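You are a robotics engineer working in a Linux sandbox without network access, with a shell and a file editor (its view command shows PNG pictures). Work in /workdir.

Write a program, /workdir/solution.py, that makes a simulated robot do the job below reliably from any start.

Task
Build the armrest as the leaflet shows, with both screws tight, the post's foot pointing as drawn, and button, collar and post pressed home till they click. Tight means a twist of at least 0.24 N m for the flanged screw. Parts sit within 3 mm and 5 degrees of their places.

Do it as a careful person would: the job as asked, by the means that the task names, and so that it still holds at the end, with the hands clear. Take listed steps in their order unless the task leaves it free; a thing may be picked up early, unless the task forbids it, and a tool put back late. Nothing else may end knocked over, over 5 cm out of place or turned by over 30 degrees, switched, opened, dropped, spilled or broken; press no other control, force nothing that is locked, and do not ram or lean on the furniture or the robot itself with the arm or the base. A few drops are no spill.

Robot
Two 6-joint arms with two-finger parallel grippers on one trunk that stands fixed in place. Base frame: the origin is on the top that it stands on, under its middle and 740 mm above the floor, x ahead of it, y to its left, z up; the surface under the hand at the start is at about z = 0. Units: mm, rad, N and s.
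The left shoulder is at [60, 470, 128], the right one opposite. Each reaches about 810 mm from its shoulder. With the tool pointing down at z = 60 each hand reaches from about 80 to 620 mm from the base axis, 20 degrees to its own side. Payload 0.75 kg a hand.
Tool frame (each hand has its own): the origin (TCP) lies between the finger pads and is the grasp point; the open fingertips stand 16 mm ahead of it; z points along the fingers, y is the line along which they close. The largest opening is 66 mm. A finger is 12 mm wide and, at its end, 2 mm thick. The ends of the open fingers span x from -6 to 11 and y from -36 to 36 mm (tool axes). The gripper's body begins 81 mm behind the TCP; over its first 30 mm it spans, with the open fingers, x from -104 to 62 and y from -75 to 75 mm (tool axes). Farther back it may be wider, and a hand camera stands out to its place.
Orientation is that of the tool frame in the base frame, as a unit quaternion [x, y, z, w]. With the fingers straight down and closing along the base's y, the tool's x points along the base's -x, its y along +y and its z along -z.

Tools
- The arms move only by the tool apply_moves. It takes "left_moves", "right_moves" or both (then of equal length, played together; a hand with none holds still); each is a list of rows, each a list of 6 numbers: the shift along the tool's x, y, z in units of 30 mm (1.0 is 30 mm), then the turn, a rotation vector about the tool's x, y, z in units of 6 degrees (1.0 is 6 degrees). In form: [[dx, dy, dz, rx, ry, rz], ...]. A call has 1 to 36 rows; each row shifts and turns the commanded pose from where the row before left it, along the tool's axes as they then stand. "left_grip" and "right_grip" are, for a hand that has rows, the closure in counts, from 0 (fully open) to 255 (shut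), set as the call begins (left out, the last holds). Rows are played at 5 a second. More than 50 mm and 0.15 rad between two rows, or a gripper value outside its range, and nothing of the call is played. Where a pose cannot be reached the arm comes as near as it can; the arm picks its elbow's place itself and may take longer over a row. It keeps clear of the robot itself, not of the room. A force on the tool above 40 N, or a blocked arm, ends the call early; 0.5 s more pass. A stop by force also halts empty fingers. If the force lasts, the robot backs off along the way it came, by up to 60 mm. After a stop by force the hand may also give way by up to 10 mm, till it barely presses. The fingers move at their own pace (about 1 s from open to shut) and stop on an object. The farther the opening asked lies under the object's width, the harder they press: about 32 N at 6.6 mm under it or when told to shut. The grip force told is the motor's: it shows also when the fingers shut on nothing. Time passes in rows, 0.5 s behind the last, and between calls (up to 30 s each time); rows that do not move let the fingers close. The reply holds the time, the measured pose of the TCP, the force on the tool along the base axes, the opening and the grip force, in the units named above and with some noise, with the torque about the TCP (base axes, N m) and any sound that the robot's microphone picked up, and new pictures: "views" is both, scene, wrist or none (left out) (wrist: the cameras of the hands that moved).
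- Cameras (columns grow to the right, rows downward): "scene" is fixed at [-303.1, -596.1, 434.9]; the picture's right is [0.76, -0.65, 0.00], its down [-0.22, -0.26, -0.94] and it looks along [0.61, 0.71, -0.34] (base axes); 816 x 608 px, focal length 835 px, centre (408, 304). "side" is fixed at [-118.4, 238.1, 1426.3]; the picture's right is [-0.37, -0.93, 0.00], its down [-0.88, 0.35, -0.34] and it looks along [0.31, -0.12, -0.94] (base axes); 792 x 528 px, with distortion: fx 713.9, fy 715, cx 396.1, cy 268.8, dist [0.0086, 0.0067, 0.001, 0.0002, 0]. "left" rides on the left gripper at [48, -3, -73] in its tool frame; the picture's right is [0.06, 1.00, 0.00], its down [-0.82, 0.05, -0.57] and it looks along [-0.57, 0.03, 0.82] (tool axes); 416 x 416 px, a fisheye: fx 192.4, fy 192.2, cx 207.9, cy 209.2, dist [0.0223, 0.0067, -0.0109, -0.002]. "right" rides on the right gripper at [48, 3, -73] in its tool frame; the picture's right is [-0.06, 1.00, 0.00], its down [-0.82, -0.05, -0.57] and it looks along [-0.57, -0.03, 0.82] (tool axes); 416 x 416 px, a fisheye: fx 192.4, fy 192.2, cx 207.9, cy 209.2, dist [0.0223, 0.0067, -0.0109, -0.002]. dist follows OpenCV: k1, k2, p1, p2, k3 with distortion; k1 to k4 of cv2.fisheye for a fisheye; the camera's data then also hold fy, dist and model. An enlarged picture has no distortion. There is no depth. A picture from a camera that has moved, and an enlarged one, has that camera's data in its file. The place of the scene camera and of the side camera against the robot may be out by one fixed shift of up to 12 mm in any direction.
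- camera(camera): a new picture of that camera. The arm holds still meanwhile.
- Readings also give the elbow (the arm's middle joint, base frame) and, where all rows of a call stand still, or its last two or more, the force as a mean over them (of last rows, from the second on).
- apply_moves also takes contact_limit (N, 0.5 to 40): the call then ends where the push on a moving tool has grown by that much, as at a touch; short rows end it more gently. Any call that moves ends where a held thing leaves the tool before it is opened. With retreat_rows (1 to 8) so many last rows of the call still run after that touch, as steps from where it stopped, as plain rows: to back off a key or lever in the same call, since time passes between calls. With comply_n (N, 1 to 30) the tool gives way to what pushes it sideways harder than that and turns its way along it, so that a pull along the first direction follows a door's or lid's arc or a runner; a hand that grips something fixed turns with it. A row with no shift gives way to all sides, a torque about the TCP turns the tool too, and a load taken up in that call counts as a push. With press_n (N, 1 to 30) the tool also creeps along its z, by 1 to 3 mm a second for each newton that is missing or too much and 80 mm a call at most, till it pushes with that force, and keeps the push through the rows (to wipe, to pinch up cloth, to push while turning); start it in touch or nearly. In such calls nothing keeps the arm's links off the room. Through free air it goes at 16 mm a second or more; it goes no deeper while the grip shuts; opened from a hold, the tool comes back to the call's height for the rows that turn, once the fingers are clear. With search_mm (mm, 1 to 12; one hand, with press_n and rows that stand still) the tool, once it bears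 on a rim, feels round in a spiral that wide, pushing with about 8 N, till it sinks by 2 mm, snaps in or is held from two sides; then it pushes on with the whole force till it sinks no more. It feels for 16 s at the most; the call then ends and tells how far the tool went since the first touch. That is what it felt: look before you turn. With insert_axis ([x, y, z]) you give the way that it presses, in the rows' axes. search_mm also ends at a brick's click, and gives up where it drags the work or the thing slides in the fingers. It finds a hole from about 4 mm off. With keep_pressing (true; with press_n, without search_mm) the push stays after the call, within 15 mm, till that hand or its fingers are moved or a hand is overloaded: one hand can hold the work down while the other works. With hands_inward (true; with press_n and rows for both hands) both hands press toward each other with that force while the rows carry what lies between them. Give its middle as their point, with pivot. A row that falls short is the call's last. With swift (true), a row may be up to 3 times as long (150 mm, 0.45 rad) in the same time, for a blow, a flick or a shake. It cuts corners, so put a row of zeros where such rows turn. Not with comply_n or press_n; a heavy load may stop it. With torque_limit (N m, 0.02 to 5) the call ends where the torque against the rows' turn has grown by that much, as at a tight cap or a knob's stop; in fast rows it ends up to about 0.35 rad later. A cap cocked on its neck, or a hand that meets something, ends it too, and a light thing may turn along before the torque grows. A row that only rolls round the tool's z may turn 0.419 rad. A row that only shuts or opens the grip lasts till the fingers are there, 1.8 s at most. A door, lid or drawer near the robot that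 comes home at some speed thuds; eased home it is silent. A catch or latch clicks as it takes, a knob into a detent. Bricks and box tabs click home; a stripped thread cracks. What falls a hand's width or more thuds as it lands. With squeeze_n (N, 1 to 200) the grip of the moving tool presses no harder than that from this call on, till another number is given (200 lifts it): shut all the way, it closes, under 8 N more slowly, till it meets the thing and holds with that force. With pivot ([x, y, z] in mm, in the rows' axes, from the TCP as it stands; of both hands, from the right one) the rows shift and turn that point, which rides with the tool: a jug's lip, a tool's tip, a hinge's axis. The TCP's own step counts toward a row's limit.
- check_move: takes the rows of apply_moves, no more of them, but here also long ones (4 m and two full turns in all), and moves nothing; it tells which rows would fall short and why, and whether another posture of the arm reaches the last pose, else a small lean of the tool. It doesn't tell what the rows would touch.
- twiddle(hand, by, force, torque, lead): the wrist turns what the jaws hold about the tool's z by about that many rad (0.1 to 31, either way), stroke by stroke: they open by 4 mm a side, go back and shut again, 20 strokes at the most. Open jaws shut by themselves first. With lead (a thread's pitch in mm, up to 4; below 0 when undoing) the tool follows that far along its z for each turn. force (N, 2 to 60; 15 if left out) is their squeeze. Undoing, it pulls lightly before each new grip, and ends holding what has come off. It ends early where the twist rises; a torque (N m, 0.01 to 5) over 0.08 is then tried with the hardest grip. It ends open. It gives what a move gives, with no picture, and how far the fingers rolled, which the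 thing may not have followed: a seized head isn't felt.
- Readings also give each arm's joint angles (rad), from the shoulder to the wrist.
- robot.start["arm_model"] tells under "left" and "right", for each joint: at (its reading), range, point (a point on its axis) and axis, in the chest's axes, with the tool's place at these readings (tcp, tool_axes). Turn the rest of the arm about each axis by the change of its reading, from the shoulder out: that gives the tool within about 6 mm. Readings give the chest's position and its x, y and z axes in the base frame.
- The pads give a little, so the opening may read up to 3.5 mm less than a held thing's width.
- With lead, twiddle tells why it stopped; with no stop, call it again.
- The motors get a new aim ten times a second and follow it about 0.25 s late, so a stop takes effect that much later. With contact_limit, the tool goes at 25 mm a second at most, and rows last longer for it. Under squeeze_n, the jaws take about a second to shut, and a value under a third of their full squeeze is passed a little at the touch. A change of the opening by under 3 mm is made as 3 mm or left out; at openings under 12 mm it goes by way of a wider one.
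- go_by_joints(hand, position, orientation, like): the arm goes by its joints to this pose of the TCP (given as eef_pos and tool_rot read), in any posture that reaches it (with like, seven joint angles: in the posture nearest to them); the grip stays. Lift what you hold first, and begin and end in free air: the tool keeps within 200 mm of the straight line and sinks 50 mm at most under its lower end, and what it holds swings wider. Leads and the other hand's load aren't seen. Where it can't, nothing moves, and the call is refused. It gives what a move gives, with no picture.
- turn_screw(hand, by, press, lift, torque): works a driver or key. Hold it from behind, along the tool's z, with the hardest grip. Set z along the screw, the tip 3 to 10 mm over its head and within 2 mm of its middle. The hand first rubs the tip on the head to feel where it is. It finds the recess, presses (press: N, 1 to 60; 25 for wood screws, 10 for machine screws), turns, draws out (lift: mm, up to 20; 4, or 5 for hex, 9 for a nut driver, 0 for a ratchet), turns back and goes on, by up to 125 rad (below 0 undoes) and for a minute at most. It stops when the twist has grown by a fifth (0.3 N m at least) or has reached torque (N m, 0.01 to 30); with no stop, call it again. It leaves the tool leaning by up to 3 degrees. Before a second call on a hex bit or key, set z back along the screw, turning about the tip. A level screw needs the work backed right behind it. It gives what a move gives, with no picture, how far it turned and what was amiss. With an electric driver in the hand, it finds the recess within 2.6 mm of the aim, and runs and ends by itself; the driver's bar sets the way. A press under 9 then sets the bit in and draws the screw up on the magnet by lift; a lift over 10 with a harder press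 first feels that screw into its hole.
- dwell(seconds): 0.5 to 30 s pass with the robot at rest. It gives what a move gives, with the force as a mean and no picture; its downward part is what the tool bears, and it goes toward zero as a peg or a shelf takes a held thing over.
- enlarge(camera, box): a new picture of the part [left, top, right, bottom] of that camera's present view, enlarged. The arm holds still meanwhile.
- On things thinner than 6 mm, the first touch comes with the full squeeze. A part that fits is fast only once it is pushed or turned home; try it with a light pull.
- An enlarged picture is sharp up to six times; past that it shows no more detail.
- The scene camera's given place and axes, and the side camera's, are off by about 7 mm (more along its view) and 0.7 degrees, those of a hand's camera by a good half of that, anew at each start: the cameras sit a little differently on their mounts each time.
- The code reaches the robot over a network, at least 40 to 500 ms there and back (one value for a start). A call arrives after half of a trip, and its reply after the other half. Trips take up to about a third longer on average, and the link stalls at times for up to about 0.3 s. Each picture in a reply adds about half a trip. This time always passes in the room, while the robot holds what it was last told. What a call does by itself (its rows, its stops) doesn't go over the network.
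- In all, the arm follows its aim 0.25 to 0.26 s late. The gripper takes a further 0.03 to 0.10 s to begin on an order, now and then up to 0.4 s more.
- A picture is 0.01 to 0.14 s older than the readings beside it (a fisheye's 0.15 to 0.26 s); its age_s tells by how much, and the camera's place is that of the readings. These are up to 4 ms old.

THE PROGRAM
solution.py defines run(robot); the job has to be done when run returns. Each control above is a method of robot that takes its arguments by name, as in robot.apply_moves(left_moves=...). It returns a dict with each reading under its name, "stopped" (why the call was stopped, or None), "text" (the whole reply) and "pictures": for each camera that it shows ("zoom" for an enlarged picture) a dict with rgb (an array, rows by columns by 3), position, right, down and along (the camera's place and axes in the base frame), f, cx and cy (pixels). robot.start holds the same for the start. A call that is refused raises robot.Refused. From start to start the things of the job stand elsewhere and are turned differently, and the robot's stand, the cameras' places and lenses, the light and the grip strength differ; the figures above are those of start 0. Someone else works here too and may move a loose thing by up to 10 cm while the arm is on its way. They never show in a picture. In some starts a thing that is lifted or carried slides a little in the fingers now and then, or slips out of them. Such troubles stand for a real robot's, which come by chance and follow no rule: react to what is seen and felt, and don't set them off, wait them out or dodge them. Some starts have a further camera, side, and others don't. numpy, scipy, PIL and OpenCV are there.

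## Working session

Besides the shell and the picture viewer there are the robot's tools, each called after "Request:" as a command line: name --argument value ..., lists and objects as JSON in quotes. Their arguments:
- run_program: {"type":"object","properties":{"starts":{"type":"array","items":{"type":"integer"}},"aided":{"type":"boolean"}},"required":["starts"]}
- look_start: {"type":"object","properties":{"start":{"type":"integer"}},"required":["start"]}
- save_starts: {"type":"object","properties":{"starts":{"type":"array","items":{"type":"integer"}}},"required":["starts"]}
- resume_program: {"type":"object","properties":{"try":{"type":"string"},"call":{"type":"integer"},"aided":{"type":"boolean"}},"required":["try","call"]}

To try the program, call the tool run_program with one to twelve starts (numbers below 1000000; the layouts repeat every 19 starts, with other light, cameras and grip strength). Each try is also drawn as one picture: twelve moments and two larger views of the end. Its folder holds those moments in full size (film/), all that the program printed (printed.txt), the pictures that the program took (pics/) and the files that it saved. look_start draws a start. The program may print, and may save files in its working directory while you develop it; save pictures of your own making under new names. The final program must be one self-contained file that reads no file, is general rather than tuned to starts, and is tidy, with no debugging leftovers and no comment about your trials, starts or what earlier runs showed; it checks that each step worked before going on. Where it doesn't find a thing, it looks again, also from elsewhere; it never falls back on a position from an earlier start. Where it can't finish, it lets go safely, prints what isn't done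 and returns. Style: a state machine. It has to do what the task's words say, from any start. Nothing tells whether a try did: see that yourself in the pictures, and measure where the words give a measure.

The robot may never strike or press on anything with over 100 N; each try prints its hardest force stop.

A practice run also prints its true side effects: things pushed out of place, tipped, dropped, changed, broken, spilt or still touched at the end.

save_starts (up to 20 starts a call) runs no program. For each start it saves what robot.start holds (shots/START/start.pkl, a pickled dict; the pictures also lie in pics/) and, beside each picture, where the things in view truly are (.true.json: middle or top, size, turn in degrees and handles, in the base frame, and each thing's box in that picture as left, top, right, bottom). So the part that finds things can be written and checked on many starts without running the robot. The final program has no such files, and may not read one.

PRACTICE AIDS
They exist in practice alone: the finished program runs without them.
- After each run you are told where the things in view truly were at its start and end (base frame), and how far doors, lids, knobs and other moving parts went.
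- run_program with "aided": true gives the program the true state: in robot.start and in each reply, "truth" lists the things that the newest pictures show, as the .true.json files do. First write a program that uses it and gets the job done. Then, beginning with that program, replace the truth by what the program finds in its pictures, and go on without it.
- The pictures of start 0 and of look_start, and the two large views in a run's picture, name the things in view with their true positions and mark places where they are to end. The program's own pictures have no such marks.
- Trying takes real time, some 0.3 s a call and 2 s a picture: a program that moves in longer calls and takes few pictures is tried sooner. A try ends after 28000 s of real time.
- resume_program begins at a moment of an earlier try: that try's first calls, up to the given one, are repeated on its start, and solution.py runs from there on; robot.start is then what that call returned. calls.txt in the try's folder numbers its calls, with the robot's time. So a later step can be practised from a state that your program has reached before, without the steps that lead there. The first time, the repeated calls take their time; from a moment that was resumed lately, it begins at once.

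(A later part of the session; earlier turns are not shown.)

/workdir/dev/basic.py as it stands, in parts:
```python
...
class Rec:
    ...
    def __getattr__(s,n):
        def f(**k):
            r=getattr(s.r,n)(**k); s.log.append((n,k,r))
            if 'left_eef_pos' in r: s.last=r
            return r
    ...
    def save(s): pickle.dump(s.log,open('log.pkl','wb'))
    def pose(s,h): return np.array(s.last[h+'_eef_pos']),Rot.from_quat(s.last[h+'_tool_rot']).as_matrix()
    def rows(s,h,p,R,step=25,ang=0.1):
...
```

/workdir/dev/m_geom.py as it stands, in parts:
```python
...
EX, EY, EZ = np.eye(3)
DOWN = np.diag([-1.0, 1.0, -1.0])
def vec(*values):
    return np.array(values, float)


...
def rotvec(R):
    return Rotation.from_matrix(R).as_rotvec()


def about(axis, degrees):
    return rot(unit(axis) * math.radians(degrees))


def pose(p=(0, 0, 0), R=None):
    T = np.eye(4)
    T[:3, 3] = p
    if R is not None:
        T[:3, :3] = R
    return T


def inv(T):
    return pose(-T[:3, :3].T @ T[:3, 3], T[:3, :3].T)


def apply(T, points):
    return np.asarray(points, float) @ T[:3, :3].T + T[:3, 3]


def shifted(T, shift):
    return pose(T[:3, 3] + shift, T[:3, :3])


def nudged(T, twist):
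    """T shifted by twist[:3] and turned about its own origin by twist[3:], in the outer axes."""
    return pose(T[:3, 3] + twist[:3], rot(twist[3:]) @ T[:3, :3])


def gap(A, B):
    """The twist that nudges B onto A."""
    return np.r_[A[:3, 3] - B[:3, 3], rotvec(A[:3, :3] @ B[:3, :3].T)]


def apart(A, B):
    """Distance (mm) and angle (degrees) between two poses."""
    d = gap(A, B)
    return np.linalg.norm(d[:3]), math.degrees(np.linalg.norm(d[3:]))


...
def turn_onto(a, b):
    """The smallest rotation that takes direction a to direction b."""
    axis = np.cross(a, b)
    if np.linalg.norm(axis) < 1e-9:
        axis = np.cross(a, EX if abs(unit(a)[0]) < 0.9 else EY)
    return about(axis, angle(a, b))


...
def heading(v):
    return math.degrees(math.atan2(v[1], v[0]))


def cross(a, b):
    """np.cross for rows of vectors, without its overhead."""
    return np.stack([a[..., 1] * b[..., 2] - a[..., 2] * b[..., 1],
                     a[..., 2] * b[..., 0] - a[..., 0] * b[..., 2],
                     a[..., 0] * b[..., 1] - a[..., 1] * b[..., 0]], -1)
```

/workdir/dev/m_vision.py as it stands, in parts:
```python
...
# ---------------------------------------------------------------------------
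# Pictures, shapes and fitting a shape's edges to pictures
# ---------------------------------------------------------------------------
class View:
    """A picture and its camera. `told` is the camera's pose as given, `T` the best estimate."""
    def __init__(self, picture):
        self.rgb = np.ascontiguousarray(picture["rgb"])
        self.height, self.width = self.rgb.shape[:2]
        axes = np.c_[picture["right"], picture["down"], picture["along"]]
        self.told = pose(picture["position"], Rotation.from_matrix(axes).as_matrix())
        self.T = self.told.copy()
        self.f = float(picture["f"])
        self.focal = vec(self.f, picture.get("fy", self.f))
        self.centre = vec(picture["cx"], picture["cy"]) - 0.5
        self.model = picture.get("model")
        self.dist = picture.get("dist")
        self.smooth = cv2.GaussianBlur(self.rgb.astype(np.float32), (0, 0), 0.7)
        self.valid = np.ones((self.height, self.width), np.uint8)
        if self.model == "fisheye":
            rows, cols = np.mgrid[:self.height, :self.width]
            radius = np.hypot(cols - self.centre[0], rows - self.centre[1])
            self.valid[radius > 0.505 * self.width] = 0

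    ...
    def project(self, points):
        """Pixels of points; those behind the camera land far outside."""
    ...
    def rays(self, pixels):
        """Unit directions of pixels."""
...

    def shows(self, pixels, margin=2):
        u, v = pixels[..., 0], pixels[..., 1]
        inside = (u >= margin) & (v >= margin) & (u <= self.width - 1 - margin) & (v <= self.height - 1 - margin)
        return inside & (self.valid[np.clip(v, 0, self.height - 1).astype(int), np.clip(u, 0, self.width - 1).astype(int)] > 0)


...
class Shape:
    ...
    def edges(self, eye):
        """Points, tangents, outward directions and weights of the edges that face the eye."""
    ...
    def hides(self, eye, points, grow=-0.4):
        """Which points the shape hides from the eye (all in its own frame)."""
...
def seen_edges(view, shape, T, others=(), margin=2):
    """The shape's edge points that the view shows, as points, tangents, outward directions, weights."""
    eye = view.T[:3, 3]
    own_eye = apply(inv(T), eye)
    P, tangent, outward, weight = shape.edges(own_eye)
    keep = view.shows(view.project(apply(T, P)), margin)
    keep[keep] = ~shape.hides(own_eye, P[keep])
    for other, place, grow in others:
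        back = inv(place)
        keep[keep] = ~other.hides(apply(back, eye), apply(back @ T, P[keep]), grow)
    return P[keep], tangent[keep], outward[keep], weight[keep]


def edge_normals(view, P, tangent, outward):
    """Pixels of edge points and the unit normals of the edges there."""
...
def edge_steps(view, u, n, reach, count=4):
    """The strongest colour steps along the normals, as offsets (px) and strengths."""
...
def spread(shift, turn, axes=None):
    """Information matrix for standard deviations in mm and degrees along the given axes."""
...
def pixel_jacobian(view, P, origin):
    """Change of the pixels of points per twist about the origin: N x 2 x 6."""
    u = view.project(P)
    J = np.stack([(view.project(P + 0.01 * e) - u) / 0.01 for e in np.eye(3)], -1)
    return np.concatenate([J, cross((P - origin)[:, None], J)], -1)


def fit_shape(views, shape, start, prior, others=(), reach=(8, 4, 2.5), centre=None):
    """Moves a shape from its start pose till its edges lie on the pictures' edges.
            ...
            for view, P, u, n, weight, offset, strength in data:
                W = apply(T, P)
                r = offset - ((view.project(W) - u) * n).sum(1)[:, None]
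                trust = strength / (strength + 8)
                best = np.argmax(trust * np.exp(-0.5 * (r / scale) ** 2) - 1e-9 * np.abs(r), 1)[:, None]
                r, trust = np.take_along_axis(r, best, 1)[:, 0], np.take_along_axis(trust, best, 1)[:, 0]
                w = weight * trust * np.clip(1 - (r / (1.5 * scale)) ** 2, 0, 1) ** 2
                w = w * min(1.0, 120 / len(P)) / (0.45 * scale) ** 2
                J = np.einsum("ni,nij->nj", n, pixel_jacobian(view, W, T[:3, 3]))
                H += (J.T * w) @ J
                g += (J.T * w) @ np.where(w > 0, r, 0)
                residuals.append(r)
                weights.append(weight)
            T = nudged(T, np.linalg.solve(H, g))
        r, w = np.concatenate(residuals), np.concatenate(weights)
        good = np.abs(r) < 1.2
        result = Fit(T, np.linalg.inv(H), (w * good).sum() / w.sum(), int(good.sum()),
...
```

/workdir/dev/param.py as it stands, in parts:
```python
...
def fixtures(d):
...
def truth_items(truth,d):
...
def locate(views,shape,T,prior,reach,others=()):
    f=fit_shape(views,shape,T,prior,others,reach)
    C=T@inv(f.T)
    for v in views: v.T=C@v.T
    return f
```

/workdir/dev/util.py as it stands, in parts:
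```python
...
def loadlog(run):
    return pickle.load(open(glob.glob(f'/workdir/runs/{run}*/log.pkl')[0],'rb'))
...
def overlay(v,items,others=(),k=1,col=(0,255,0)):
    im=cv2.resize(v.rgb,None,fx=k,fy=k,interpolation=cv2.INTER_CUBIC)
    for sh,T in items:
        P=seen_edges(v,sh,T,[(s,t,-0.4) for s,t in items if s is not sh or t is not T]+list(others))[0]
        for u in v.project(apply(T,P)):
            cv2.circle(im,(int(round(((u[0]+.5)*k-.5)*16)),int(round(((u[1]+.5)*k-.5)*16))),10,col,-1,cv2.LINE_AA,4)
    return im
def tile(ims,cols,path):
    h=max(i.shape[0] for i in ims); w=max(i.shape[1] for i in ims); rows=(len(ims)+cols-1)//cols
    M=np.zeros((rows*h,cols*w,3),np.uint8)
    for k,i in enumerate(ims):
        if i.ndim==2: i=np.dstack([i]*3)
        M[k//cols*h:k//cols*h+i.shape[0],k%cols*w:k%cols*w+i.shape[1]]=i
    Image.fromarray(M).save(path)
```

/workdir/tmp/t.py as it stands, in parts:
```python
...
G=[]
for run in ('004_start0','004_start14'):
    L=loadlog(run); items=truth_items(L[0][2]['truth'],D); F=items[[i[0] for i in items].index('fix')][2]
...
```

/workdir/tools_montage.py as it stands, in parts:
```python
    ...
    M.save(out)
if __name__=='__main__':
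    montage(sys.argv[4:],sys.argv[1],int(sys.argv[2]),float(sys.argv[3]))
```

View /workdir/tmp/m1.png

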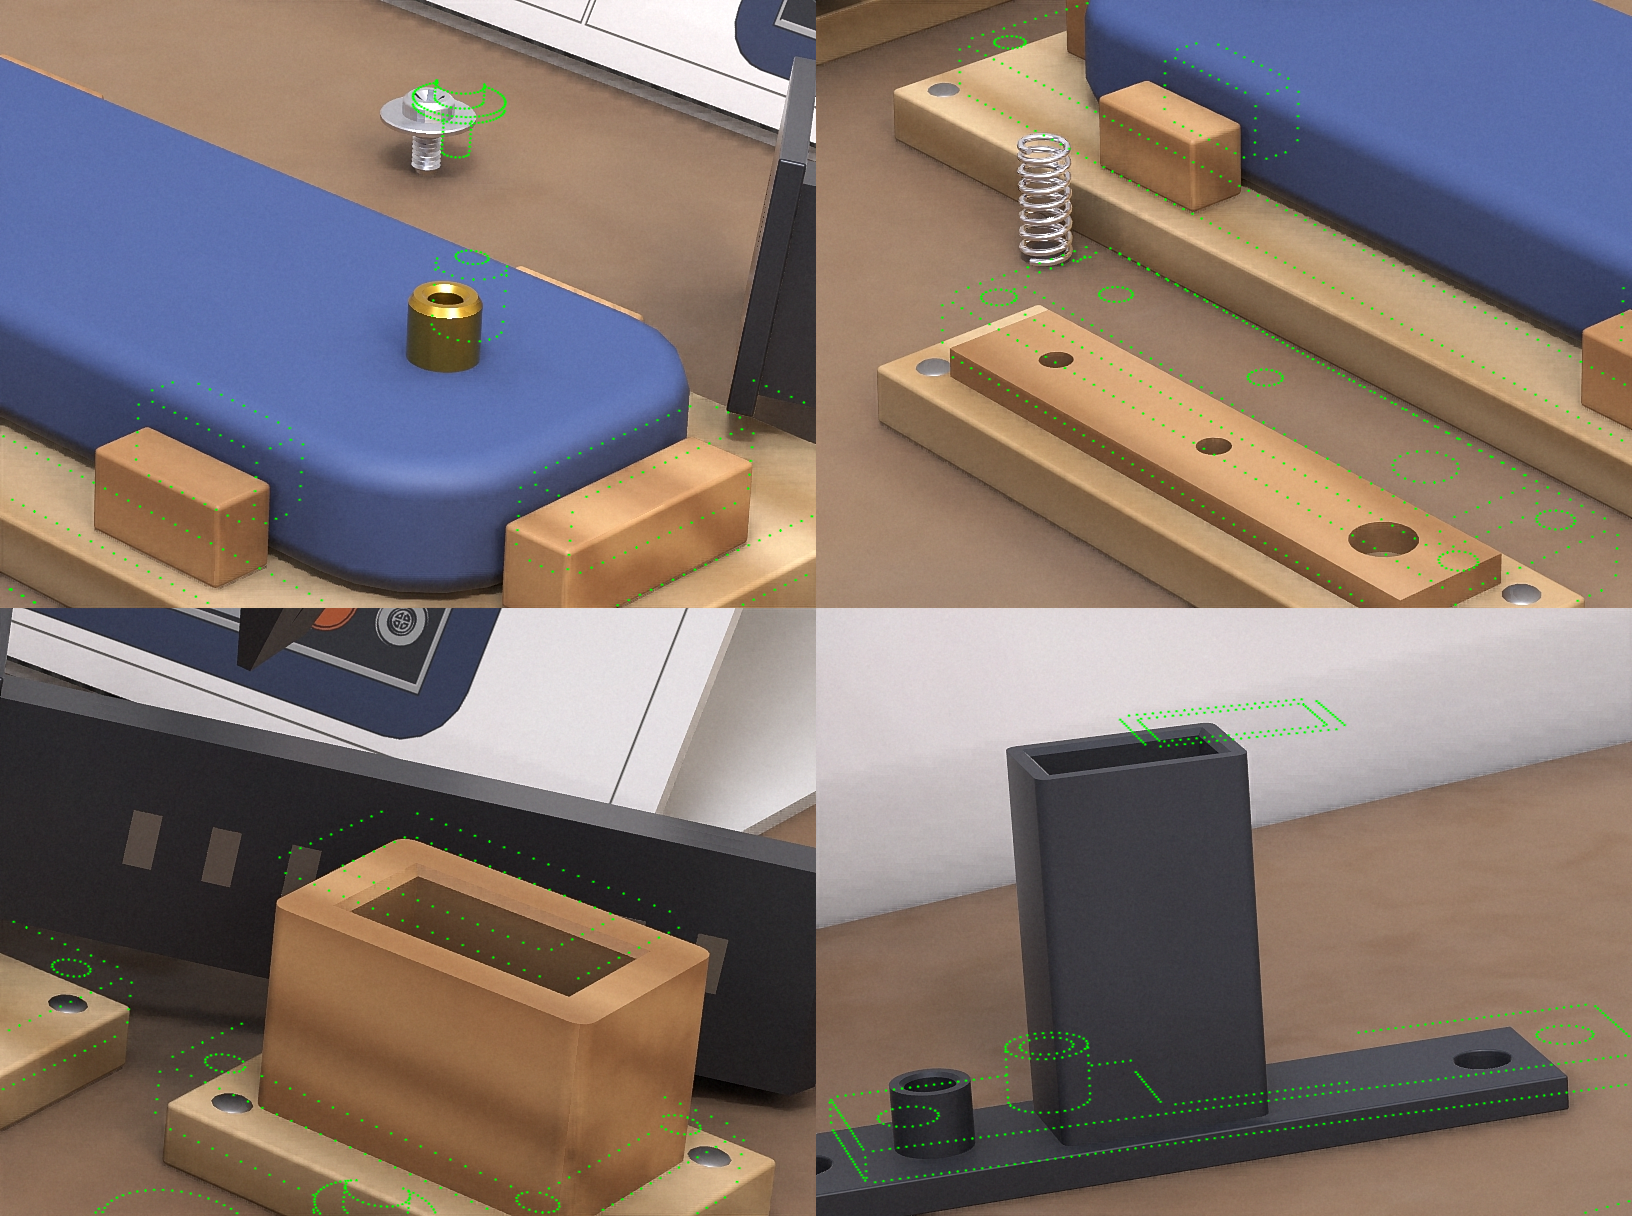

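```bash
cd /workdir; python3 - <<'E'
s=open('dev/m_vision.py').read()
s=s.replace("keep[keep] = ~shape.hides(own_eye, P[keep])","keep[keep] = ~shape.hides(own_eye, P[keep] + 0.5 * outward[keep])")
s=s.replace("        if self.model == \"fisheye\":\n            rows, cols","        self._edge_maps = {}\n        if self.model == \"fisheye\":\n            rows, cols")
s=s.replace('''    def shows(self, pixels''','''    def edge_maps(self, blur):
        """How much the picture looks like an edge, for each of eight directions of the normal."""
        if blur not in self._edge_maps:
            gx, gy = (cv2.Sobel(self.smooth, cv2.CV_32F, *d) / 8 for d in ((1, 0), (0, 1)))
            xx, xy, yy = (gx * gx).sum(2), (gx * gy).sum(2), (gy * gy).sum(2)
            floor = (3.0 + 0.02 * self.smooth.mean(2)) ** 2
            maps = []
            for a in np.arange(8) * math.pi / 8:
                c, s = math.cos(a), math.sin(a)
                across = c * c * xx + 2 * c * s * xy + s * s * yy
                m = (np.maximum(2 * across - xx - yy, 0) / (xx + yy + floor)) ** 2 * self.valid
                m = cv2.GaussianBlur(m.astype(np.float32), (0, 0), blur)
                maps.append(m - cv2.blur(m, (int(8 * blur) | 1,) * 2) * 0.6)
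            self._edge_maps[blur] = np.array(maps)
        return self._edge_maps[blur]

    def shows(self, pixels''')
s+='''

def shift_scores(view, u, n, weight, reach, blur=1.5):
    """Mean edge likeness of edge points for every shift of the picture within the reach."""
    maps = np.pad(view.edge_maps(blur), ((0, 0), (reach, reach + 1), (reach, reach + 1)))
    bins = np.round(np.arctan2(n[:, 1], n[:, 0]) / (math.pi / 8)).astype(int) % 8
    size = 2 * reach + 1
    score = np.zeros((size, size), np.float32)
    for (col, row), k, w in zip(np.round(u).astype(int), bins, weight):
        score += w * maps[k, row:row + size, col:col + size]
    return score / max(weight.sum(), 1e-9)


def search_shape(view, shape, T, reach, others=(), turns=(0,), axis=None, blur=1.5, limit=500):
    """Coarse search: swings the shape round the camera and turns it about an axis through it."""
    eye, best = view.T[:3, 3], (-1.0, T)
    P, tangent, outward, weight = seen_edges(view, shape, T, others)
    if len(P) < 8:
        return best
    every = len(P) // limit + 1
    P, tangent, outward, weight = P[::every], tangent[::every], outward[::every], weight[::every]
    middle = apply(T, P).mean(0)
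    for degrees in turns:
        turned = pose(middle, about(middle - eye if axis is None else axis, degrees)) @ pose(-middle) @ T
        u, n = edge_normals(view, apply(turned, P), tangent @ turned[:3, :3].T, outward @ turned[:3, :3].T)
        keep = view.shows(u, 0)
        score = shift_scores(view, u[keep], n[keep], weight[keep], reach, blur) * keep.mean()
        row, col = np.unravel_index(np.argmax(score), score.shape)
        if score[row, col] > best[0]:
            moved = view.rays(view.project(middle) + (col - reach, row - reach))
            best = (float(score[row, col]), pose(eye, turn_onto(middle - eye, moved)) @ pose(-eye) @ turned)
    return best
'''
open('dev/m_vision.py','w').write(s)
E
cat > dev/m_kin.py <<'E'
from m_geom import *


# ---------------------------------------------------------------------------
# Kinematics of one arm: waist, shoulder, elbow, forearm roll, wrist pitch, wrist roll
# ---------------------------------------------------------------------------
def rot_y(a):
    c, s = math.cos(a), math.sin(a)
    return np.array([[c, 0, s], [0, 1, 0], [-s, 0, c]])


def rot_z(a):
    c, s = math.cos(a), math.sin(a)
    return np.array([[c, -s, 0], [s, c, 0], [0, 0, 1]])


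def wrapped(a):
    return (a + math.pi) % (2 * math.pi) - math.pi


class Chain:
    """Joint angles are kept right-handed about the links, whichever way the motors count."""
    JOINTS = [0, 1, 3, 4, 5, 6]

    def __init__(self, model, chest):
        points = np.array(model["point"])
        mirror = np.sign(model["axis"][0][2])
        self.signs = vec(mirror, 1, 1, mirror, 1, mirror)
        self.limits = np.sort(np.array(model["range"])[self.JOINTS] * self.signs[:, None], 1)
        self.shoulder = points[1] + chest
        upper = points[3] - points[1]
        self.upper = np.linalg.norm(upper)
        self.fore = np.linalg.norm(points[5] - points[3])
        self.hand = np.linalg.norm(model["tcp"] - points[5])
        self.crank = math.atan2(math.hypot(upper[0], upper[1]), upper[2]) - model["at"][1]

    def links(self, q):
        """Elbow, wrist, the axes of all joints and the tool's pose."""
        base = rot_z(q[0])
        elbow = self.shoulder + self.upper * (base @ rot_y(q[1] + self.crank))[:, 2]
        fore = base @ rot_y(q[1] + q[2])
        wrist = elbow + self.fore * fore[:, 2]
        rolled = fore @ rot_z(q[3])
        R = rolled @ rot_y(q[4]) @ rot_z(q[5])
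        axes = np.array([EZ, base[:, 1], base[:, 1], fore[:, 2], rolled[:, 1], R[:, 2]])
        return elbow, wrist, axes, pose(wrist + self.hand * R[:, 2], R)

    def forward(self, q):
        return self.links(q)[3]

    def jacobian(self, q):
        elbow, wrist, axes, T = self.links(q)
        levers = T[:3, 3] - np.array([self.shoulder, self.shoulder, elbow, wrist, wrist, wrist])
        return np.c_[cross(axes, levers), axes].T

    def solutions(self, T, margin=0.0):
        """The elbow-up joint angles that give this pose."""
        d = T[:3, 3] - self.hand * T[:3, 2] - self.shoulder
        level, far = math.hypot(d[0], d[1]), np.linalg.norm(d)
        if not 120 < far < self.upper + self.fore - 0.5:
            return []
        line = math.atan2(level, d[2])
        lift = math.acos((self.upper ** 2 + far ** 2 - self.fore ** 2) / (2 * self.upper * far))
        drop = math.acos((self.fore ** 2 + far ** 2 - self.upper ** 2) / (2 * self.fore * far))
        waist, shoulder = math.atan2(d[1], d[0]), line - lift - self.crank
        M = (rot_z(waist) @ rot_y(line + drop)).T @ T[:3, :3]
        pitch = math.acos(np.clip(M[2, 2], -1, 1))
        found = []
        for s in (1, -1):
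            q = vec(waist, shoulder, line + drop - shoulder, math.atan2(s * M[1, 2], s * M[0, 2]),
                    s * pitch, math.atan2(s * M[2, 1], -s * M[2, 0]))
            if np.all(q > self.limits[:, 0] + margin) and np.all(q < self.limits[:, 1] - margin):
                found.append(q)
        return found

    def inverse(self, T, near, margin=0.0):
        return min(self.solutions(T, margin), key=lambda q: np.abs(q - near).sum(), default=None)
E
cat > dev/mover.py <<'E'
from m_kin import *
from basic import Rec
class Mover:
    def __init__(s,b,h):
        s.b=b; s.h=h; s.ch=Chain(b.start['arm_model'][h],vec(0,0,128)); s.cmd=s.T(); s.qc=s.q()
    def T(s): p,R=s.b.pose(s.h); return pose(p,R)
    def q(s): return np.array(s.b.last[s.h+'_joint angles'])[Chain.JOINTS]*s.ch.signs
    def play(s,Ts,**k):
        rows=[]
        for T in Ts:
            d=inv(s.cmd)@T; rows.append([float(x) for x in np.r_[d[:3,3]/30,np.degrees(rotvec(d[:3,:3]))/6]]); s.cmd=T
        for j in range(0,len(rows),36):
            r=s.b.apply_moves(**{s.h+'_moves':rows[j:j+36]},**k)
            if r['stopped']: print('STOP',r['stopped']); s.cmd=s.T(); break
        s.qc=s.ch.inverse(s.cmd,s.q())
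        s.b.log.append(('cmd',{'h':s.h},dict(qc=s.qc,q=s.q(),cmd=s.cmd,T=s.T())))
        return r
    def goq(s,q,**k):
        n=1
        while True:
            Ts=[s.ch.forward(s.qc+(q-s.qc)*i/n) for i in range(n+1)]
            if all(apart(a,b)[0]<35 and apart(a,b)[1]<7.5 for a,b in zip(Ts,Ts[1:])): break
            n+=1
        return s.play(Ts[1:],**k)
    def go(s,T,**k):
        q=s.ch.inverse(T,s.qc,0.03)
        if q is None: print('unreachable',T[:3,3]); return None
        return s.goq(q,**k)
    def line(s,T,step=15,**k):
        d=gap(T,s.cmd); n=int(max(1,np.ceil(np.linalg.norm(d[:3])/step),np.ceil(np.linalg.norm(d[3:])/0.12)))
        return s.play([nudged(s.cmd,d*(i+1)/n) for i in range(n)],**k)
E
cat > solution.py <<'E'
import sys; sys.path.insert(0,'/workdir/dev')
from mover import *
def run(robot):
    b=Rec(robot); M={h:Mover(b,h) for h in ('left','right')}
    pad=[np.array(t['centre']) for t in robot.start['truth'] if t['name']=='arm pad'][0]
    park={'left':pose((340,380,250),about(EZ,-20)@DOWN),'right':pose((300,-430,250),about(EZ,20)@DOWN)}
    for h in M: M[h].go(park[h])
    rng=np.random.default_rng(1)
    for h,m in M.items():
        sg=1 if h=='left' else -1
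        k=0
        while k<26:
            p=vec(rng.uniform(220,pad[0]+60),pad[1]+sg*rng.uniform(-60,200),rng.uniform(135,220))
            hd=heading(p-m.ch.shoulder)
            tilt=rng.uniform(0,35) if k%2 else 0
            R=about(np.cross(EZ,about(EZ,hd+rng.uniform(-70,70))@EX),-tilt)@about(EZ,hd*0.5+rng.uniform(-60,60))@DOWN
            q=m.ch.inverse(pose(p,R),m.qc,0.05)
            if q is None or abs(q[3])>1.2 or q[1]<-0.2: continue
            k+=1
            m.goq(q); b.apply_moves(**{h+'_moves':[[0]*6]})
            b.camera(camera=h)
            if k%3==0:
                m.line(shifted(m.cmd,-10*EZ)); b.camera(camera=h)
        m.go(park[h])
    b.save()
E
```

```text
(no output)
```

Request:
run_program --starts '[14,9]' --aided true

```text
start 14: the program ran to its end; ended at 248 s after 192 calls; force stops 0; side effects: none; picture: runs/005_start14/film.png
truly, at the start (base frame, mm): backing plate middle [335.0, 240.0, 24.0], turned 0.0 degrees; arm sleeve middle [260.0, 414.0, 50.0], turned -91.0 degrees; button spring middle [180.0, 134.0, 13.0], turned 175.0 degrees; flanged screw middle [453.0, -28.0, 9.0], turned 58.0 degrees; flanged screw middle [482.0, -91.0, 9.0], turned -131.0 degrees; height button middle [144.0, 20.0, 11.0], turned 59.0 degrees; guide collar middle [469.0, 63.0, 9.0], turned 142.0 degrees; arm post middle [345.0, -182.0, 22.0], turned -10.0 degrees; arm pad middle [345.0, 35.0, 31.0], turned -90.0 degrees; cross screwdriver middle [430.0, -302.0, 15.0], turned 7.0 degrees; leaflet middle [629.0, 75.0, 133.0], turned -90.0 degrees
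truly, at the end (base frame, mm): backing plate middle [335.0, 240.0, 24.0], turned 0.0 degrees; arm sleeve middle [260.0, 414.0, 50.0], turned -91.0 degrees; button spring middle [180.0, 134.0, 13.0], turned 175.0 degrees; flanged screw middle [453.0, -28.0, 9.0], turned 58.0 degrees; flanged screw middle [482.0, -91.0, 9.0], turned -131.0 degrees; height button middle [144.0, 20.0, 11.0], turned 59.0 degrees; guide collar middle [469.0, 63.0, 9.0], turned 142.0 degrees; arm post middle [345.0, -182.0, 22.0], turned -10.0 degrees; cross screwdriver middle [430.0, -302.0, 15.0], turned 7.0 degrees; insulating tape middle [635.0, 515.0, 10.0], turned -90.0 degrees; arm pad middle [345.0, 35.0, 31.0], turned -90.0 degrees; marker pen middle [655.0, -405.0, 9.0], turned -105.0 degrees; leaflet middle [629.0, 75.0, 133.0], turned -90.0 degrees

start 9: the program ran to its end; ended at 174 s after 192 calls; force stops 0; side effects: none; picture: runs/005_start9/film.png
truly, at the start (base frame, mm): backing plate middle [335.0, 290.0, 24.0], turned 0.0 degrees; arm sleeve middle [336.0, 374.0, 50.0], turned 179.0 degrees; button spring middle [481.0, 67.0, 13.0], turned 84.0 degrees; flanged screw middle [454.0, 152.0, 9.0], turned -2.0 degrees; flanged screw middle [192.0, -148.0, 9.0], turned 110.0 degrees; height button middle [466.0, 1.0, 11.0], turned -86.0 degrees; guide collar middle [141.0, -27.0, 9.0], turned 25.0 degrees; arm post middle [403.0, -144.0, 22.0], turned -82.0 degrees; arm pad middle [345.0, 85.0, 31.0], turned -90.0 degrees; cross screwdriver middle [325.0, -226.0, 15.0], turned -4.0 degrees; leaflet middle [614.0, 115.0, 133.0], turned -93.0 degrees
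truly, at the end (base frame, mm): backing plate middle [335.0, 290.0, 24.0], turned 0.0 degrees; arm sleeve middle [336.0, 374.0, 50.0], turned 179.0 degrees; button spring middle [481.0, 67.0, 13.0], turned 84.0 degrees; flanged screw middle [454.0, 152.0, 9.0], turned -2.0 degrees; flanged screw middle [192.0, -148.0, 9.0], turned 110.0 degrees; height button middle [466.0, 1.0, 11.0], turned -86.0 degrees; guide collar middle [141.0, -27.0, 9.0], turned 25.0 degrees; arm post middle [403.0, -144.0, 22.0], turned -82.0 degrees; cross screwdriver middle [325.0, -226.0, 15.0], turned -4.0 degrees; arm pad middle [345.0, 85.0, 31.0], turned -90.0 degrees; leaflet middle [614.0, 115.0, 133.0], turned -93.0 degrees; insulating tape middle [635.0, 565.0, 10.0], turned -90.0 degrees; marker pen middle [655.0, -355.0, 9.0], turned -105.0 degrees
```

```bash
cd /workdir; cat > tmp/ba.py <<'E'
import sys; sys.path.insert(0,'/workdir/dev')
from param import *
def bundle(G,d,keys,reaches=(8,6,4,3,2,2,2),free_tilt=False):
    # G: list of (views, items[(name,maker,T)]) ; items shared by identity of list
    for reach in reaches:
        shapes={}; 
        for V,items in G:
            for n,m,T in items:
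                if m not in shapes:
                    s=m(d); ders={}
                    for k in keys:
                        for eps in (1e-3,-1e-3):
                            s2=m({**d,k:d[k]+eps})
                            if s2.rows.shape==s.rows.shape: break
                        if s2.rows.shape==s.rows.shape and (np.abs(s2.rows-s.rows).max()>1e-7 or s2.limbs!=s.limbs): ders[k]=(s2,eps)
                    shapes[m]=(s,ders)
        idx={}; n=len(keys)
        for V,items in G:
            idx[id(V)]=n; n+=6
            for it in items:
                if id(it) not in idx: idx[id(it)]=n; n+=6
        H=np.zeros((n,n)); g=np.zeros(n); H[np.arange(len(keys)),np.arange(len(keys))]=0.3
        done=set(); tot=[]
        for V,items in G:
            c=idx[id(V)]; H[c:c+6,c:c+6]+=spread(20,3)
            for it in items:
                name,m,T=it; s,ders=shapes[m]; o=idx[id(it)]
                if o not in done:
                    done.add(o); H[o:o+6,o:o+6]+=spread(1e-3,1e-3) if name in('fix','backing plate') else spread(3,3) if name=='post' else spread(vec(1,1,1e-3),vec(1e-3,1e-3,1))
                for v in V:
                    eye=apply(inv(T),v.T[:3,3]); P,t,ow,w=s.edges(eye)
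                    keep=v.shows(v.project(apply(T,P)),3)
                    if keep.sum()<5: continue
                    keep&=~s.hides(eye,P+0.5*ow)
                    for it2 in items:
                        if it2 is not it: keep&=~shapes[it2[1]][0].hides(apply(inv(it2[2]),v.T[:3,3]),apply(inv(it2[2])@T,P),0.5)
                    if keep.sum()<5: continue
                    W=apply(T,P[keep]); u,nn=edge_normals(v,W,t[keep]@T[:3,:3].T,ow[keep]@T[:3,:3].T)
                    off,st=edge_steps(v,u,nn,reach); tr=st/(st+8)
                    b=np.argmax(tr*np.exp(-.5*(off/reach)**2),1)[:,None]; r=np.take_along_axis(off,b,1)[:,0]; tr=np.take_along_axis(tr,b,1)[:,0]
                    ww=tr*np.clip(1-(r/reach)**2,0,1)**2; r=np.where(ww>0,r,0); tot.append(np.abs(r[ww>0]))
                    J=np.zeros((len(W),n))
                    Jo=np.einsum('ni,nij->nj',nn,pixel_jacobian(v,W,T[:3,3])); J[:,o:o+6]=Jo
                    J[:,c:c+6]=-np.einsum('ni,nij->nj',nn,pixel_jacobian(v,W,v.T[:3,3]))
                    for k,(s2,eps) in ders.items():
                        P2=s2.edges(eye)[0]
                        if P2.shape==P.shape: J[:,keys.index(k)]=(((P2-P)[keep]/eps)@T[:3,:3].T*Jo[:,:3]).sum(1)
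                    H+=(J.T*ww)@J; g+=(J.T*ww)@r
        x=np.linalg.solve(H,g)
        for i,k in enumerate(keys): d[k]+=x[i]
        done=set()
        for V,items in G:
            c=idx[id(V)]
            for v in V: v.T=nudged(v.T,x[c:c+6])
            for it in items:
                o=idx[id(it)]
                if o not in done: done.add(o); it[2]=nudged(it[2],x[o:o+6])
        print('reach',reach,'med',np.median(np.concatenate(tot)).round(3),len(np.concatenate(tot)))
    return d
if __name__=='__main__':
    G=[]
    for run in ('004_start0','004_start14'):
        L=loadlog(run); items=[list(i) for i in truth_items(L[0][2]['truth'],D)]; F=items[[i[0] for i in items].index('fix')][2]
        groups={}
        for n,k,r in L:
            if n=='enlarge': groups.setdefault(k['camera'],[]).append(View(r['pictures']['zoom']))
            if n=='camera': groups.setdefault(k['camera'],[]).append(View(r['pictures'][k['camera']]))
        for cam,V in groups.items():
            sc,T=search_shape(V[0],fixtures(D),F,30,turns=(-1,0,1)); V[0].T=F@inv(T)@V[0].T
            f=locate(V[:1],fixtures(D),F,spread(12,0.7),(4,3,2))
            for v in V[1:]: v.T=V[0].T.copy()
            f=locate(V[1:],fixtures(D),F,spread(5,0.7),(10,8,6,3))
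            print(run,cam,sc,f.share,f.count,f.rms,np.round(gap(V[1].T,V[1].told)*[1,1,1,57,57,57],2))
            G.append((V[1:],items))
    d=dict(D); keys=[k for k in d if k not in('pa','pb')]
    bundle(G,d,keys,(10,10,8,8,6,4,3,2,2))
    print({k:round(float(v),2) for k,v in d.items()}); json.dump(d,open('tmp/d.json','w'))
    V,items=G[0]
    tile([overlay(V[i],[(m(d),T) for n,m,T in items]) for i in (0,3,5,10)],2,'tmp/m1.png')
E
time python3 tmp/ba.py
```

```text
004_start0 scene 0.161812596790305 0.46136363636363636 1218 0.7489827044477092 [25.82 25.16 -6.2   0.24  0.07 -0.6 ]
004_start0 side 0.2627646789550781 0.7768110076891946 3839 0.5913719700597406 [12.35 -0.54 -1.3  -0.1   0.14  0.27]
004_start14 scene 0.25431697901206124 0.6398219344394982 1581 0.6893276717879183 [ 8.58  1.91  3.66 -0.42  0.13  0.22]
004_start14 side 0.1565676602450284 0.5069866342648846 5007 0.5791684141253044 [10.3   6.44  3.03 -0.3  -0.06 -0.32]
reach 10 med 1.148 33160
reach 10 med 0.663 33351
reach 8 med 0.536 32931
reach 8 med 0.467 33003
reach 6 med 0.421 32844
reach 4 med 0.354 32186
reach 3 med 0.281 31563
reach 2 med 0.243 30492
reach 2 med 0.225 30359
{'cx': 65.02, 'cy': 145.27, 'cz': 11.36, 'sx': 57.06, 'sy': 137.2, 'sr': 3.36, 'sz': 12.01, 'bx0': 43.79, 'bx1': 56.93, 'by': 70.07, 'bl': 14.7, 'bz': 27.62, 'ey0': 121.3, 'ey1': 135.19, 'el': 24.83, 'stud': 85.11, 'stud_r': 6.37, 'stud_top_r': 5.0, 'stud_hole': 2.98, 'stud_z': 49.03, 'stud_ch': 0.7, 'pad_z': 36.0, 'rx': -125.17, 'ry': -30.09, 'ra': 19.93, 'rb': 75.08, 'rz': 11.47, 'rsx': 12.03, 'rsy': 67.08, 'rta': 12.07, 'rtb': 62.1, 'rtz': 17.97, 'rh': 45.08, 'rh1': 3.13, 'rh2': 6.06, 'hx': 70.15, 'hy': -210.24, 'ha': 30.01, 'hb': 39.89, 'hz': 11.26, 'hsx': 22.05, 'hsy': 32.03, 'hta': 19.88, 'htb': 29.87, 'htz': 49.94, 'hia':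 11.32, 'hib': 21.05, 'pa': 102.0, 'pb': 24.0, 'pt': 3.63, 'ph': 85.1, 'pr': 7.04, 'sa': 100.2, 'sb': 20.9, 'st': 8.57, 'sh': 85.2, 'shr': 7.0, 'ta': 25.68, 'tb': 15.61, 'tz': 100.04, 'tia': 21.52, 'tib': 11.04, 'tin': 0.66, 'boss': 51.69, 'boss_r': 8.27, 'boss_z': 23.58, 'boss_i': 5.65, 'ca': 29.27, 'cb': 19.23, 'ch': 17.04, 'cia': 20.25, 'cib': 12.4, 'cja': 20.39, 'cjb': 10.19, 'cjz': 15.16, 'cin': 0.83, 'but_r': 13.5, 'but_h': 20.47, 'but_ch': 0.04, 'but_tr': 13.55, 'fl_r': 10.02, 'fl_z0': 12.67, 'fl_z1': 12.71, 'hd_r': 5.42, 'hd_z': 16.07, 'hd_tr': 4.2, 'hd_top': 17.0, 'sh_r': 2.86}
real	0m18.515s
user	0m28.865s
sys	0m0.288s
```

View /workdir/tmp/m1.png

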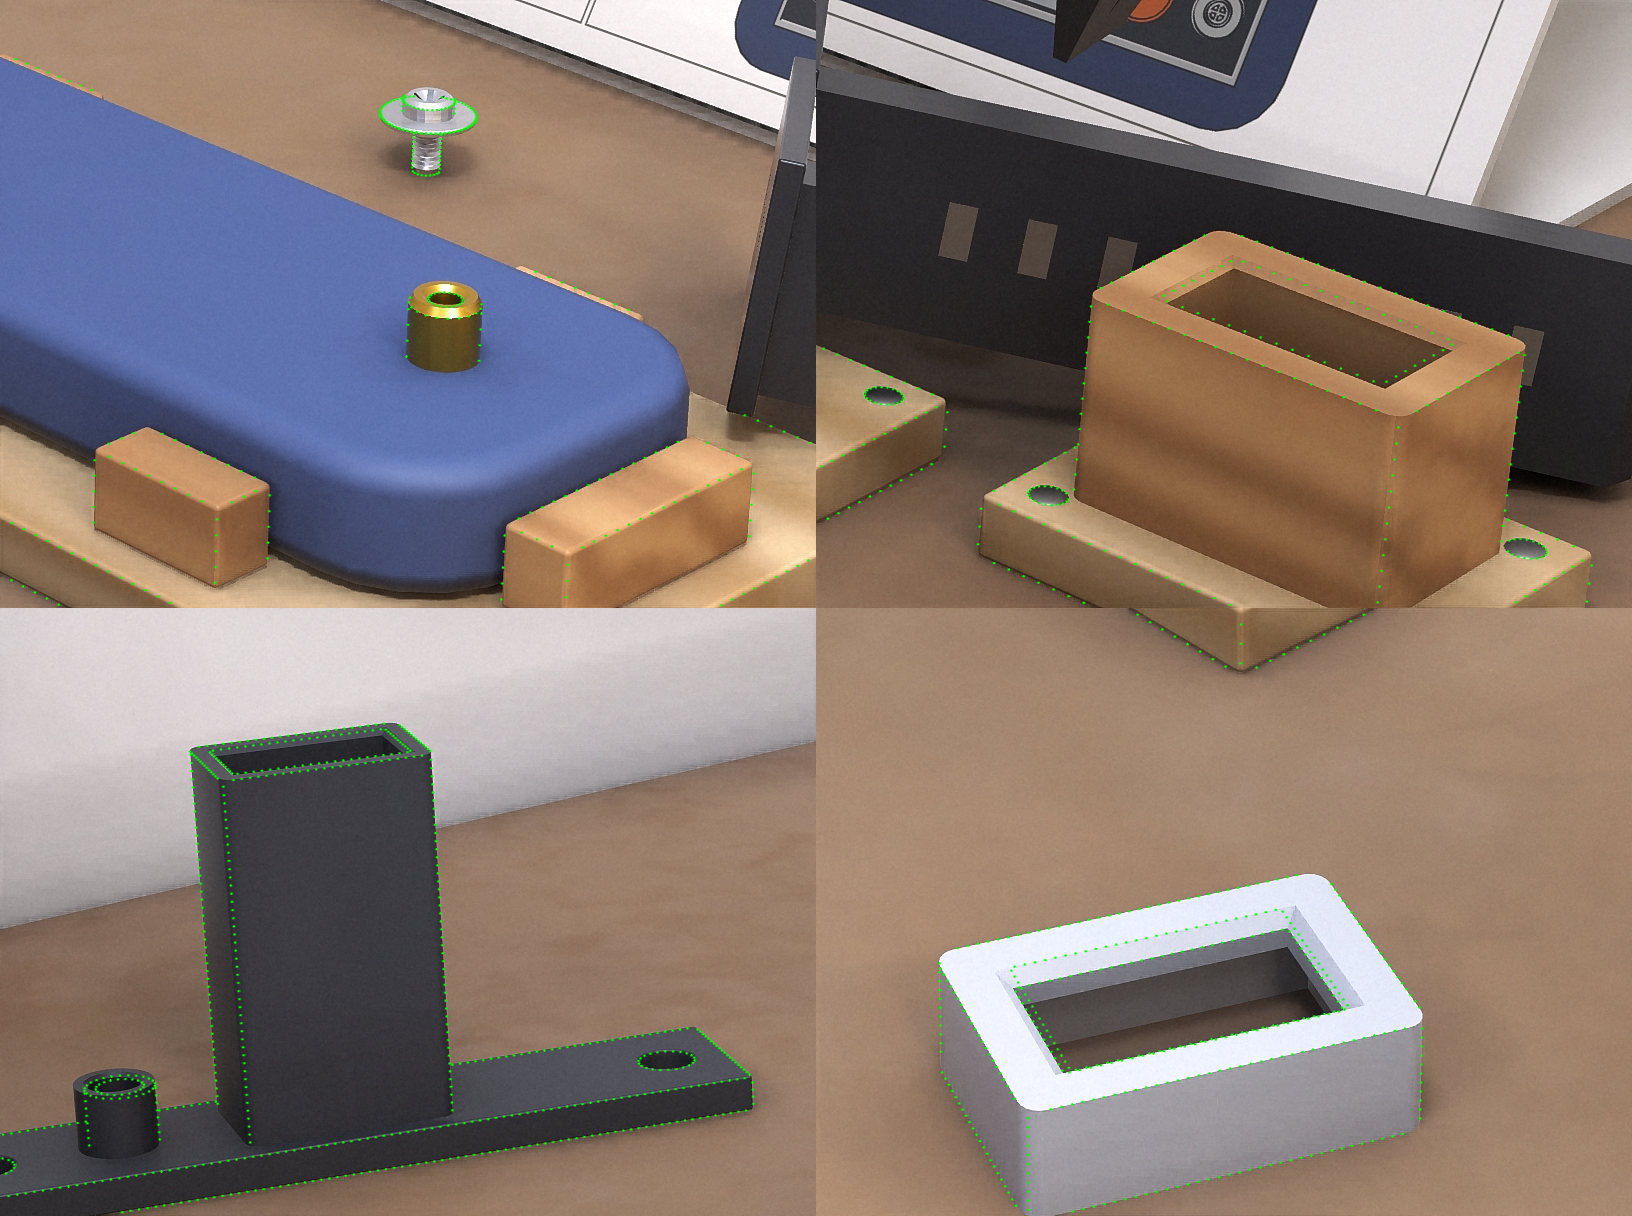

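```bash
cd /workdir; cat > tmp/t2.py <<'E'
import sys; sys.path.insert(0,'/workdir/dev')
from param import *
from m_kin import *
d=json.load(open('tmp/d.json')); d.update(pad_z=38,stud_ch=0.5)
FX=fixtures(d); out=[]
for run in ('005_start14','005_start9'):
    L=loadlog(run); items=truth_items(L[0][2]['truth'],d); F=items[[i[0] for i in items].index('fix')][2]
    for h in ('left','right'):
        S=[]; 
        for n,k,r in L:
            if n=='apply_moves': last=r
            if n=='cmd': cm=r
            if n=='camera' and k['camera']==h: S.append((View(r['pictures'][h]),last,cm))
        med=np.percentile(np.array([s[0].rgb.max(2) for s in S]),85,axis=0)
        mask=cv2.dilate((med<85).astype(np.uint8),np.ones((5,5)))
        ch=Chain(L[0][2]['arm_model'][h],vec(0,0,128))
        # nominal mount
        Ts=[pose(s[1][h+'_eef_pos'],Rotation.from_quat(s[1][h+'_tool_rot']).as_matrix()) for s in S]
        Ms=[inv(T)@s[0].told for T,s in zip(Ts,S)]
        M=nudged(Ms[0],np.mean([gap(m,Ms[0]) for m in Ms],0)); print(h,'mount',np.round(M[:3],4).tolist())
        for (v,last,cm),T in zip(S,Ts):
            v.valid[mask>0]=0
            sc,T2=search_shape(v,FX,F,30,turns=range(-6,7,2)); 
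            f=fit_shape([v],FX,T2,spread(15,4),reach=(6,5,4,3,2)); v.T=F@inv(f.T)@v.T
            true=v.T@inv(M); read=v.told@inv(M); q=np.array(last[h+'_joint angles'])[Chain.JOINTS]*ch.signs
            e=inv(read)@true
            out.append(dict(run=run,h=h,true=true,read=read,q=q,qc=cm['qc'],share=f.share,F=last[h+'_force'],ch=ch))
            if run=='005_start14' and len(out)%3==0: print(h,'%.2f'%f.share,f.count,np.round(q,2),'world',np.round(gap(true,read)*[1,1,1,57.3,57.3,57.3],1),'tool',np.round(gap(e,np.eye(4))*[1,1,1,57.3,57.3,57.3],1))
pickle.dump(out,open('tmp/kin.pkl','wb'))
E
time python3 tmp/t2.py
```

```text
left mount [[0.0579, -0.8168, -0.5739, 47.1677], [0.9983, 0.0471, 0.0337, -3.1416], [-0.0005, -0.5749, 0.8182, -73.626]]
left 0.88 974 [-1.01  0.45  1.02  0.    1.67 -0.41] world [-4.6  1.1 -0.8 -1.2  0.6 -0.1] tool [ 4.4 -1.7  0.8  1.4 -0.1  0.1]
left 0.81 704 [-0.77 -0.02  1.66  0.    1.52 -0.47] world [-4.6 -0.2  1.5 -1.   0.6  0.1] tool [ 4.4 -1.6 -1.5  1.1  0.3 -0. ]
left 0.80 793 [-0.84  0.36  1.17  0.    1.64 -0.48] world [-4.2  0.7 -0.4 -1.3  0.6 -0. ] tool [ 4.2 -0.9  0.5  1.5  0.1  0.1]
left 0.82 987 [-0.86  0.43  1.14  0.    1.56  0.3 ] world [-2.5  2.6 -0.3 -1.1  0.4  0.1] tool [ 3.3 -1.3  0.3  0.8 -0.8 -0.1]
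left 0.80 895 [-1.3   0.44  1.14  0.37  1.32 -0.31] world [-7.8 -0.4 -1.3  0.3 -0.3  0.1] tool [ 3.5 -6.9 -1.9 -0.4  0.1  0.1]
left 0.76 893 [-0.62 -0.02  1.85 -0.36  1.27 -0.48] world [-4.6  0.4  1.2 -1.4 -0.1  0.6] tool [ 4.8 -0.1 -0.5  1.5 -0.3 -0.3]
left 0.83 1047 [-0.98  0.71  0.56  0.03  1.84  0.21] world [-2.   2.7 -0.2 -1.1  0.5 -0.3] tool [ 3.3 -0.8  0.1  0.9 -0.8  0.2]
left 0.84 1050 [-1.22  0.33  1.38  0.03  1.4  -0.37] world [-4.6  1.8 -0.9 -1.1  0.9  0.1] tool [ 4.5 -2.3  0.7  1.4 -0.2 -0.2]
left 0.82 815 [-1.16  0.6   0.92  0.01  1.62 -1.  ] world [-4.8  0.6 -0.7 -1.5  1.1 -0.1] tool [ 4.8 -0.2  0.6  1.7  0.8  0.1]
left 0.83 728 [-0.77  0.27  1.41 -0.    1.45 -0.11] world [-3.3  1.8 -0.6 -1.2  0.5  0. ] tool [ 3.7 -0.6  0.6  1.3 -0.3 -0. ]
left 0.81 845 [-0.72  0.3   1.24 -0.    1.59 -0.56] world [-4.4  0.4 -0.2 -1.5  0.5 -0.1] tool [ 4.4 -0.3  0.1  1.5  0.3  0.1]
right mount [[-0.0615, -0.8162, -0.5746, 47.1632], [0.9981, -0.0507, -0.0349, 3.1953], [-0.0007, -0.5756, 0.8177, -72.5934]]
right 0.81 899 [ 1.19  0.12  1.72 -0.18  1.15 -0.02] world [ 3.4 -1.4 -2.8 -0.9  1.4 -3.6] tool [ 0.8 -3.1  3.3 -0.5  1.9  3.4]
right 0.88 1197 [1.09 0.53 0.83 0.11 1.73 0.  ] world [ 2.2 -1.3 -1.4 -1.7  1.5 -2.7] tool [ 0.3 -2.7  1.1 -0.4  1.9  3. ]
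right 0.82 729 [1.17 0.29 1.28 0.1  1.45 0.68] world [-0.1 -3.6 -3.7 -1.4 -0.  -3. ] tool [ 1.9 -3.7  3.1  1.3  0.2  3. ]
right 0.83 948 [ 1.22  0.74  0.57 -0.    1.83  0.  ] world [ 2.6 -2.1 -1.1 -1.6  1.1 -2.9] tool [ 1.  -3.1  1.2 -0.5  1.9  2.9]
right 0.84 928 [ 1.    0.43  1.26 -0.01  1.45  0.13] world [ 3.5 -1.4 -2.5 -1.3  1.4 -3.1] tool [-1.2 -3.6  2.5 -0.2  1.9  3.1]
right 0.83 600 [0.79 0.32 1.41 0.   1.39 0.68] world [ 5.7 -3.3 -3.1 -1.1  1.9 -3. ] tool [-5.3 -4.   3.1  1.   2.   3.1]
right 0.85 985 [ 0.93  0.48  1.03 -0.    1.61  0.61] world [ 6.  -2.9 -2.4 -1.4  1.8 -3. ] tool [-4.8 -4.6  2.5  0.8  2.2  3. ]
right 0.85 828 [ 1.11  0.02  1.69 -0.06  1.4   0.65] world [ 4.3 -3.8 -3.8 -1.1  0.9 -3.3] tool [-1.9 -5.3  4.1  0.7  1.4  3.3]
right 0.88 468 [ 0.97  0.15  1.57 -0.37  1.21  1.65] world [  8.9 -10.1  -1.8   0.4   1.8  -3.4] tool [-11.7  -4.3   5.4   1.9   0.9   3.3]
right 0.92 654 [ 1.09  0.17  1.6  -0.11  0.78 -0.09] world [ 4.2  0.3 -2.5 -0.2  2.7 -3. ] tool [ 0.1 -3.3  3.6 -0.5  1.7  3.7]
right 0.87 591 [ 1.11  0.05  1.72 -0.35  1.28  1.66] world [ 9.7 -9.3 -1.5 -0.4  1.6 -3.6] tool [-11.7  -4.3   5.2   2.2   0.9   3.2]
left mount [[0.0595, -0.8166, -0.5742, 47.2506], [0.9982, 0.0487, 0.0342, -3.2061], [0.0001, -0.5752, 0.818, -73.6494]]
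right mount [[-0.0598, -0.8165, -0.5743, 46.3527], [0.9982, -0.0489, -0.0345, 3.0344], [0.0, -0.5753, 0.8179, -71.489]]
real	0m10.710s
user	0m10.608s
sys	0m0.288s
```

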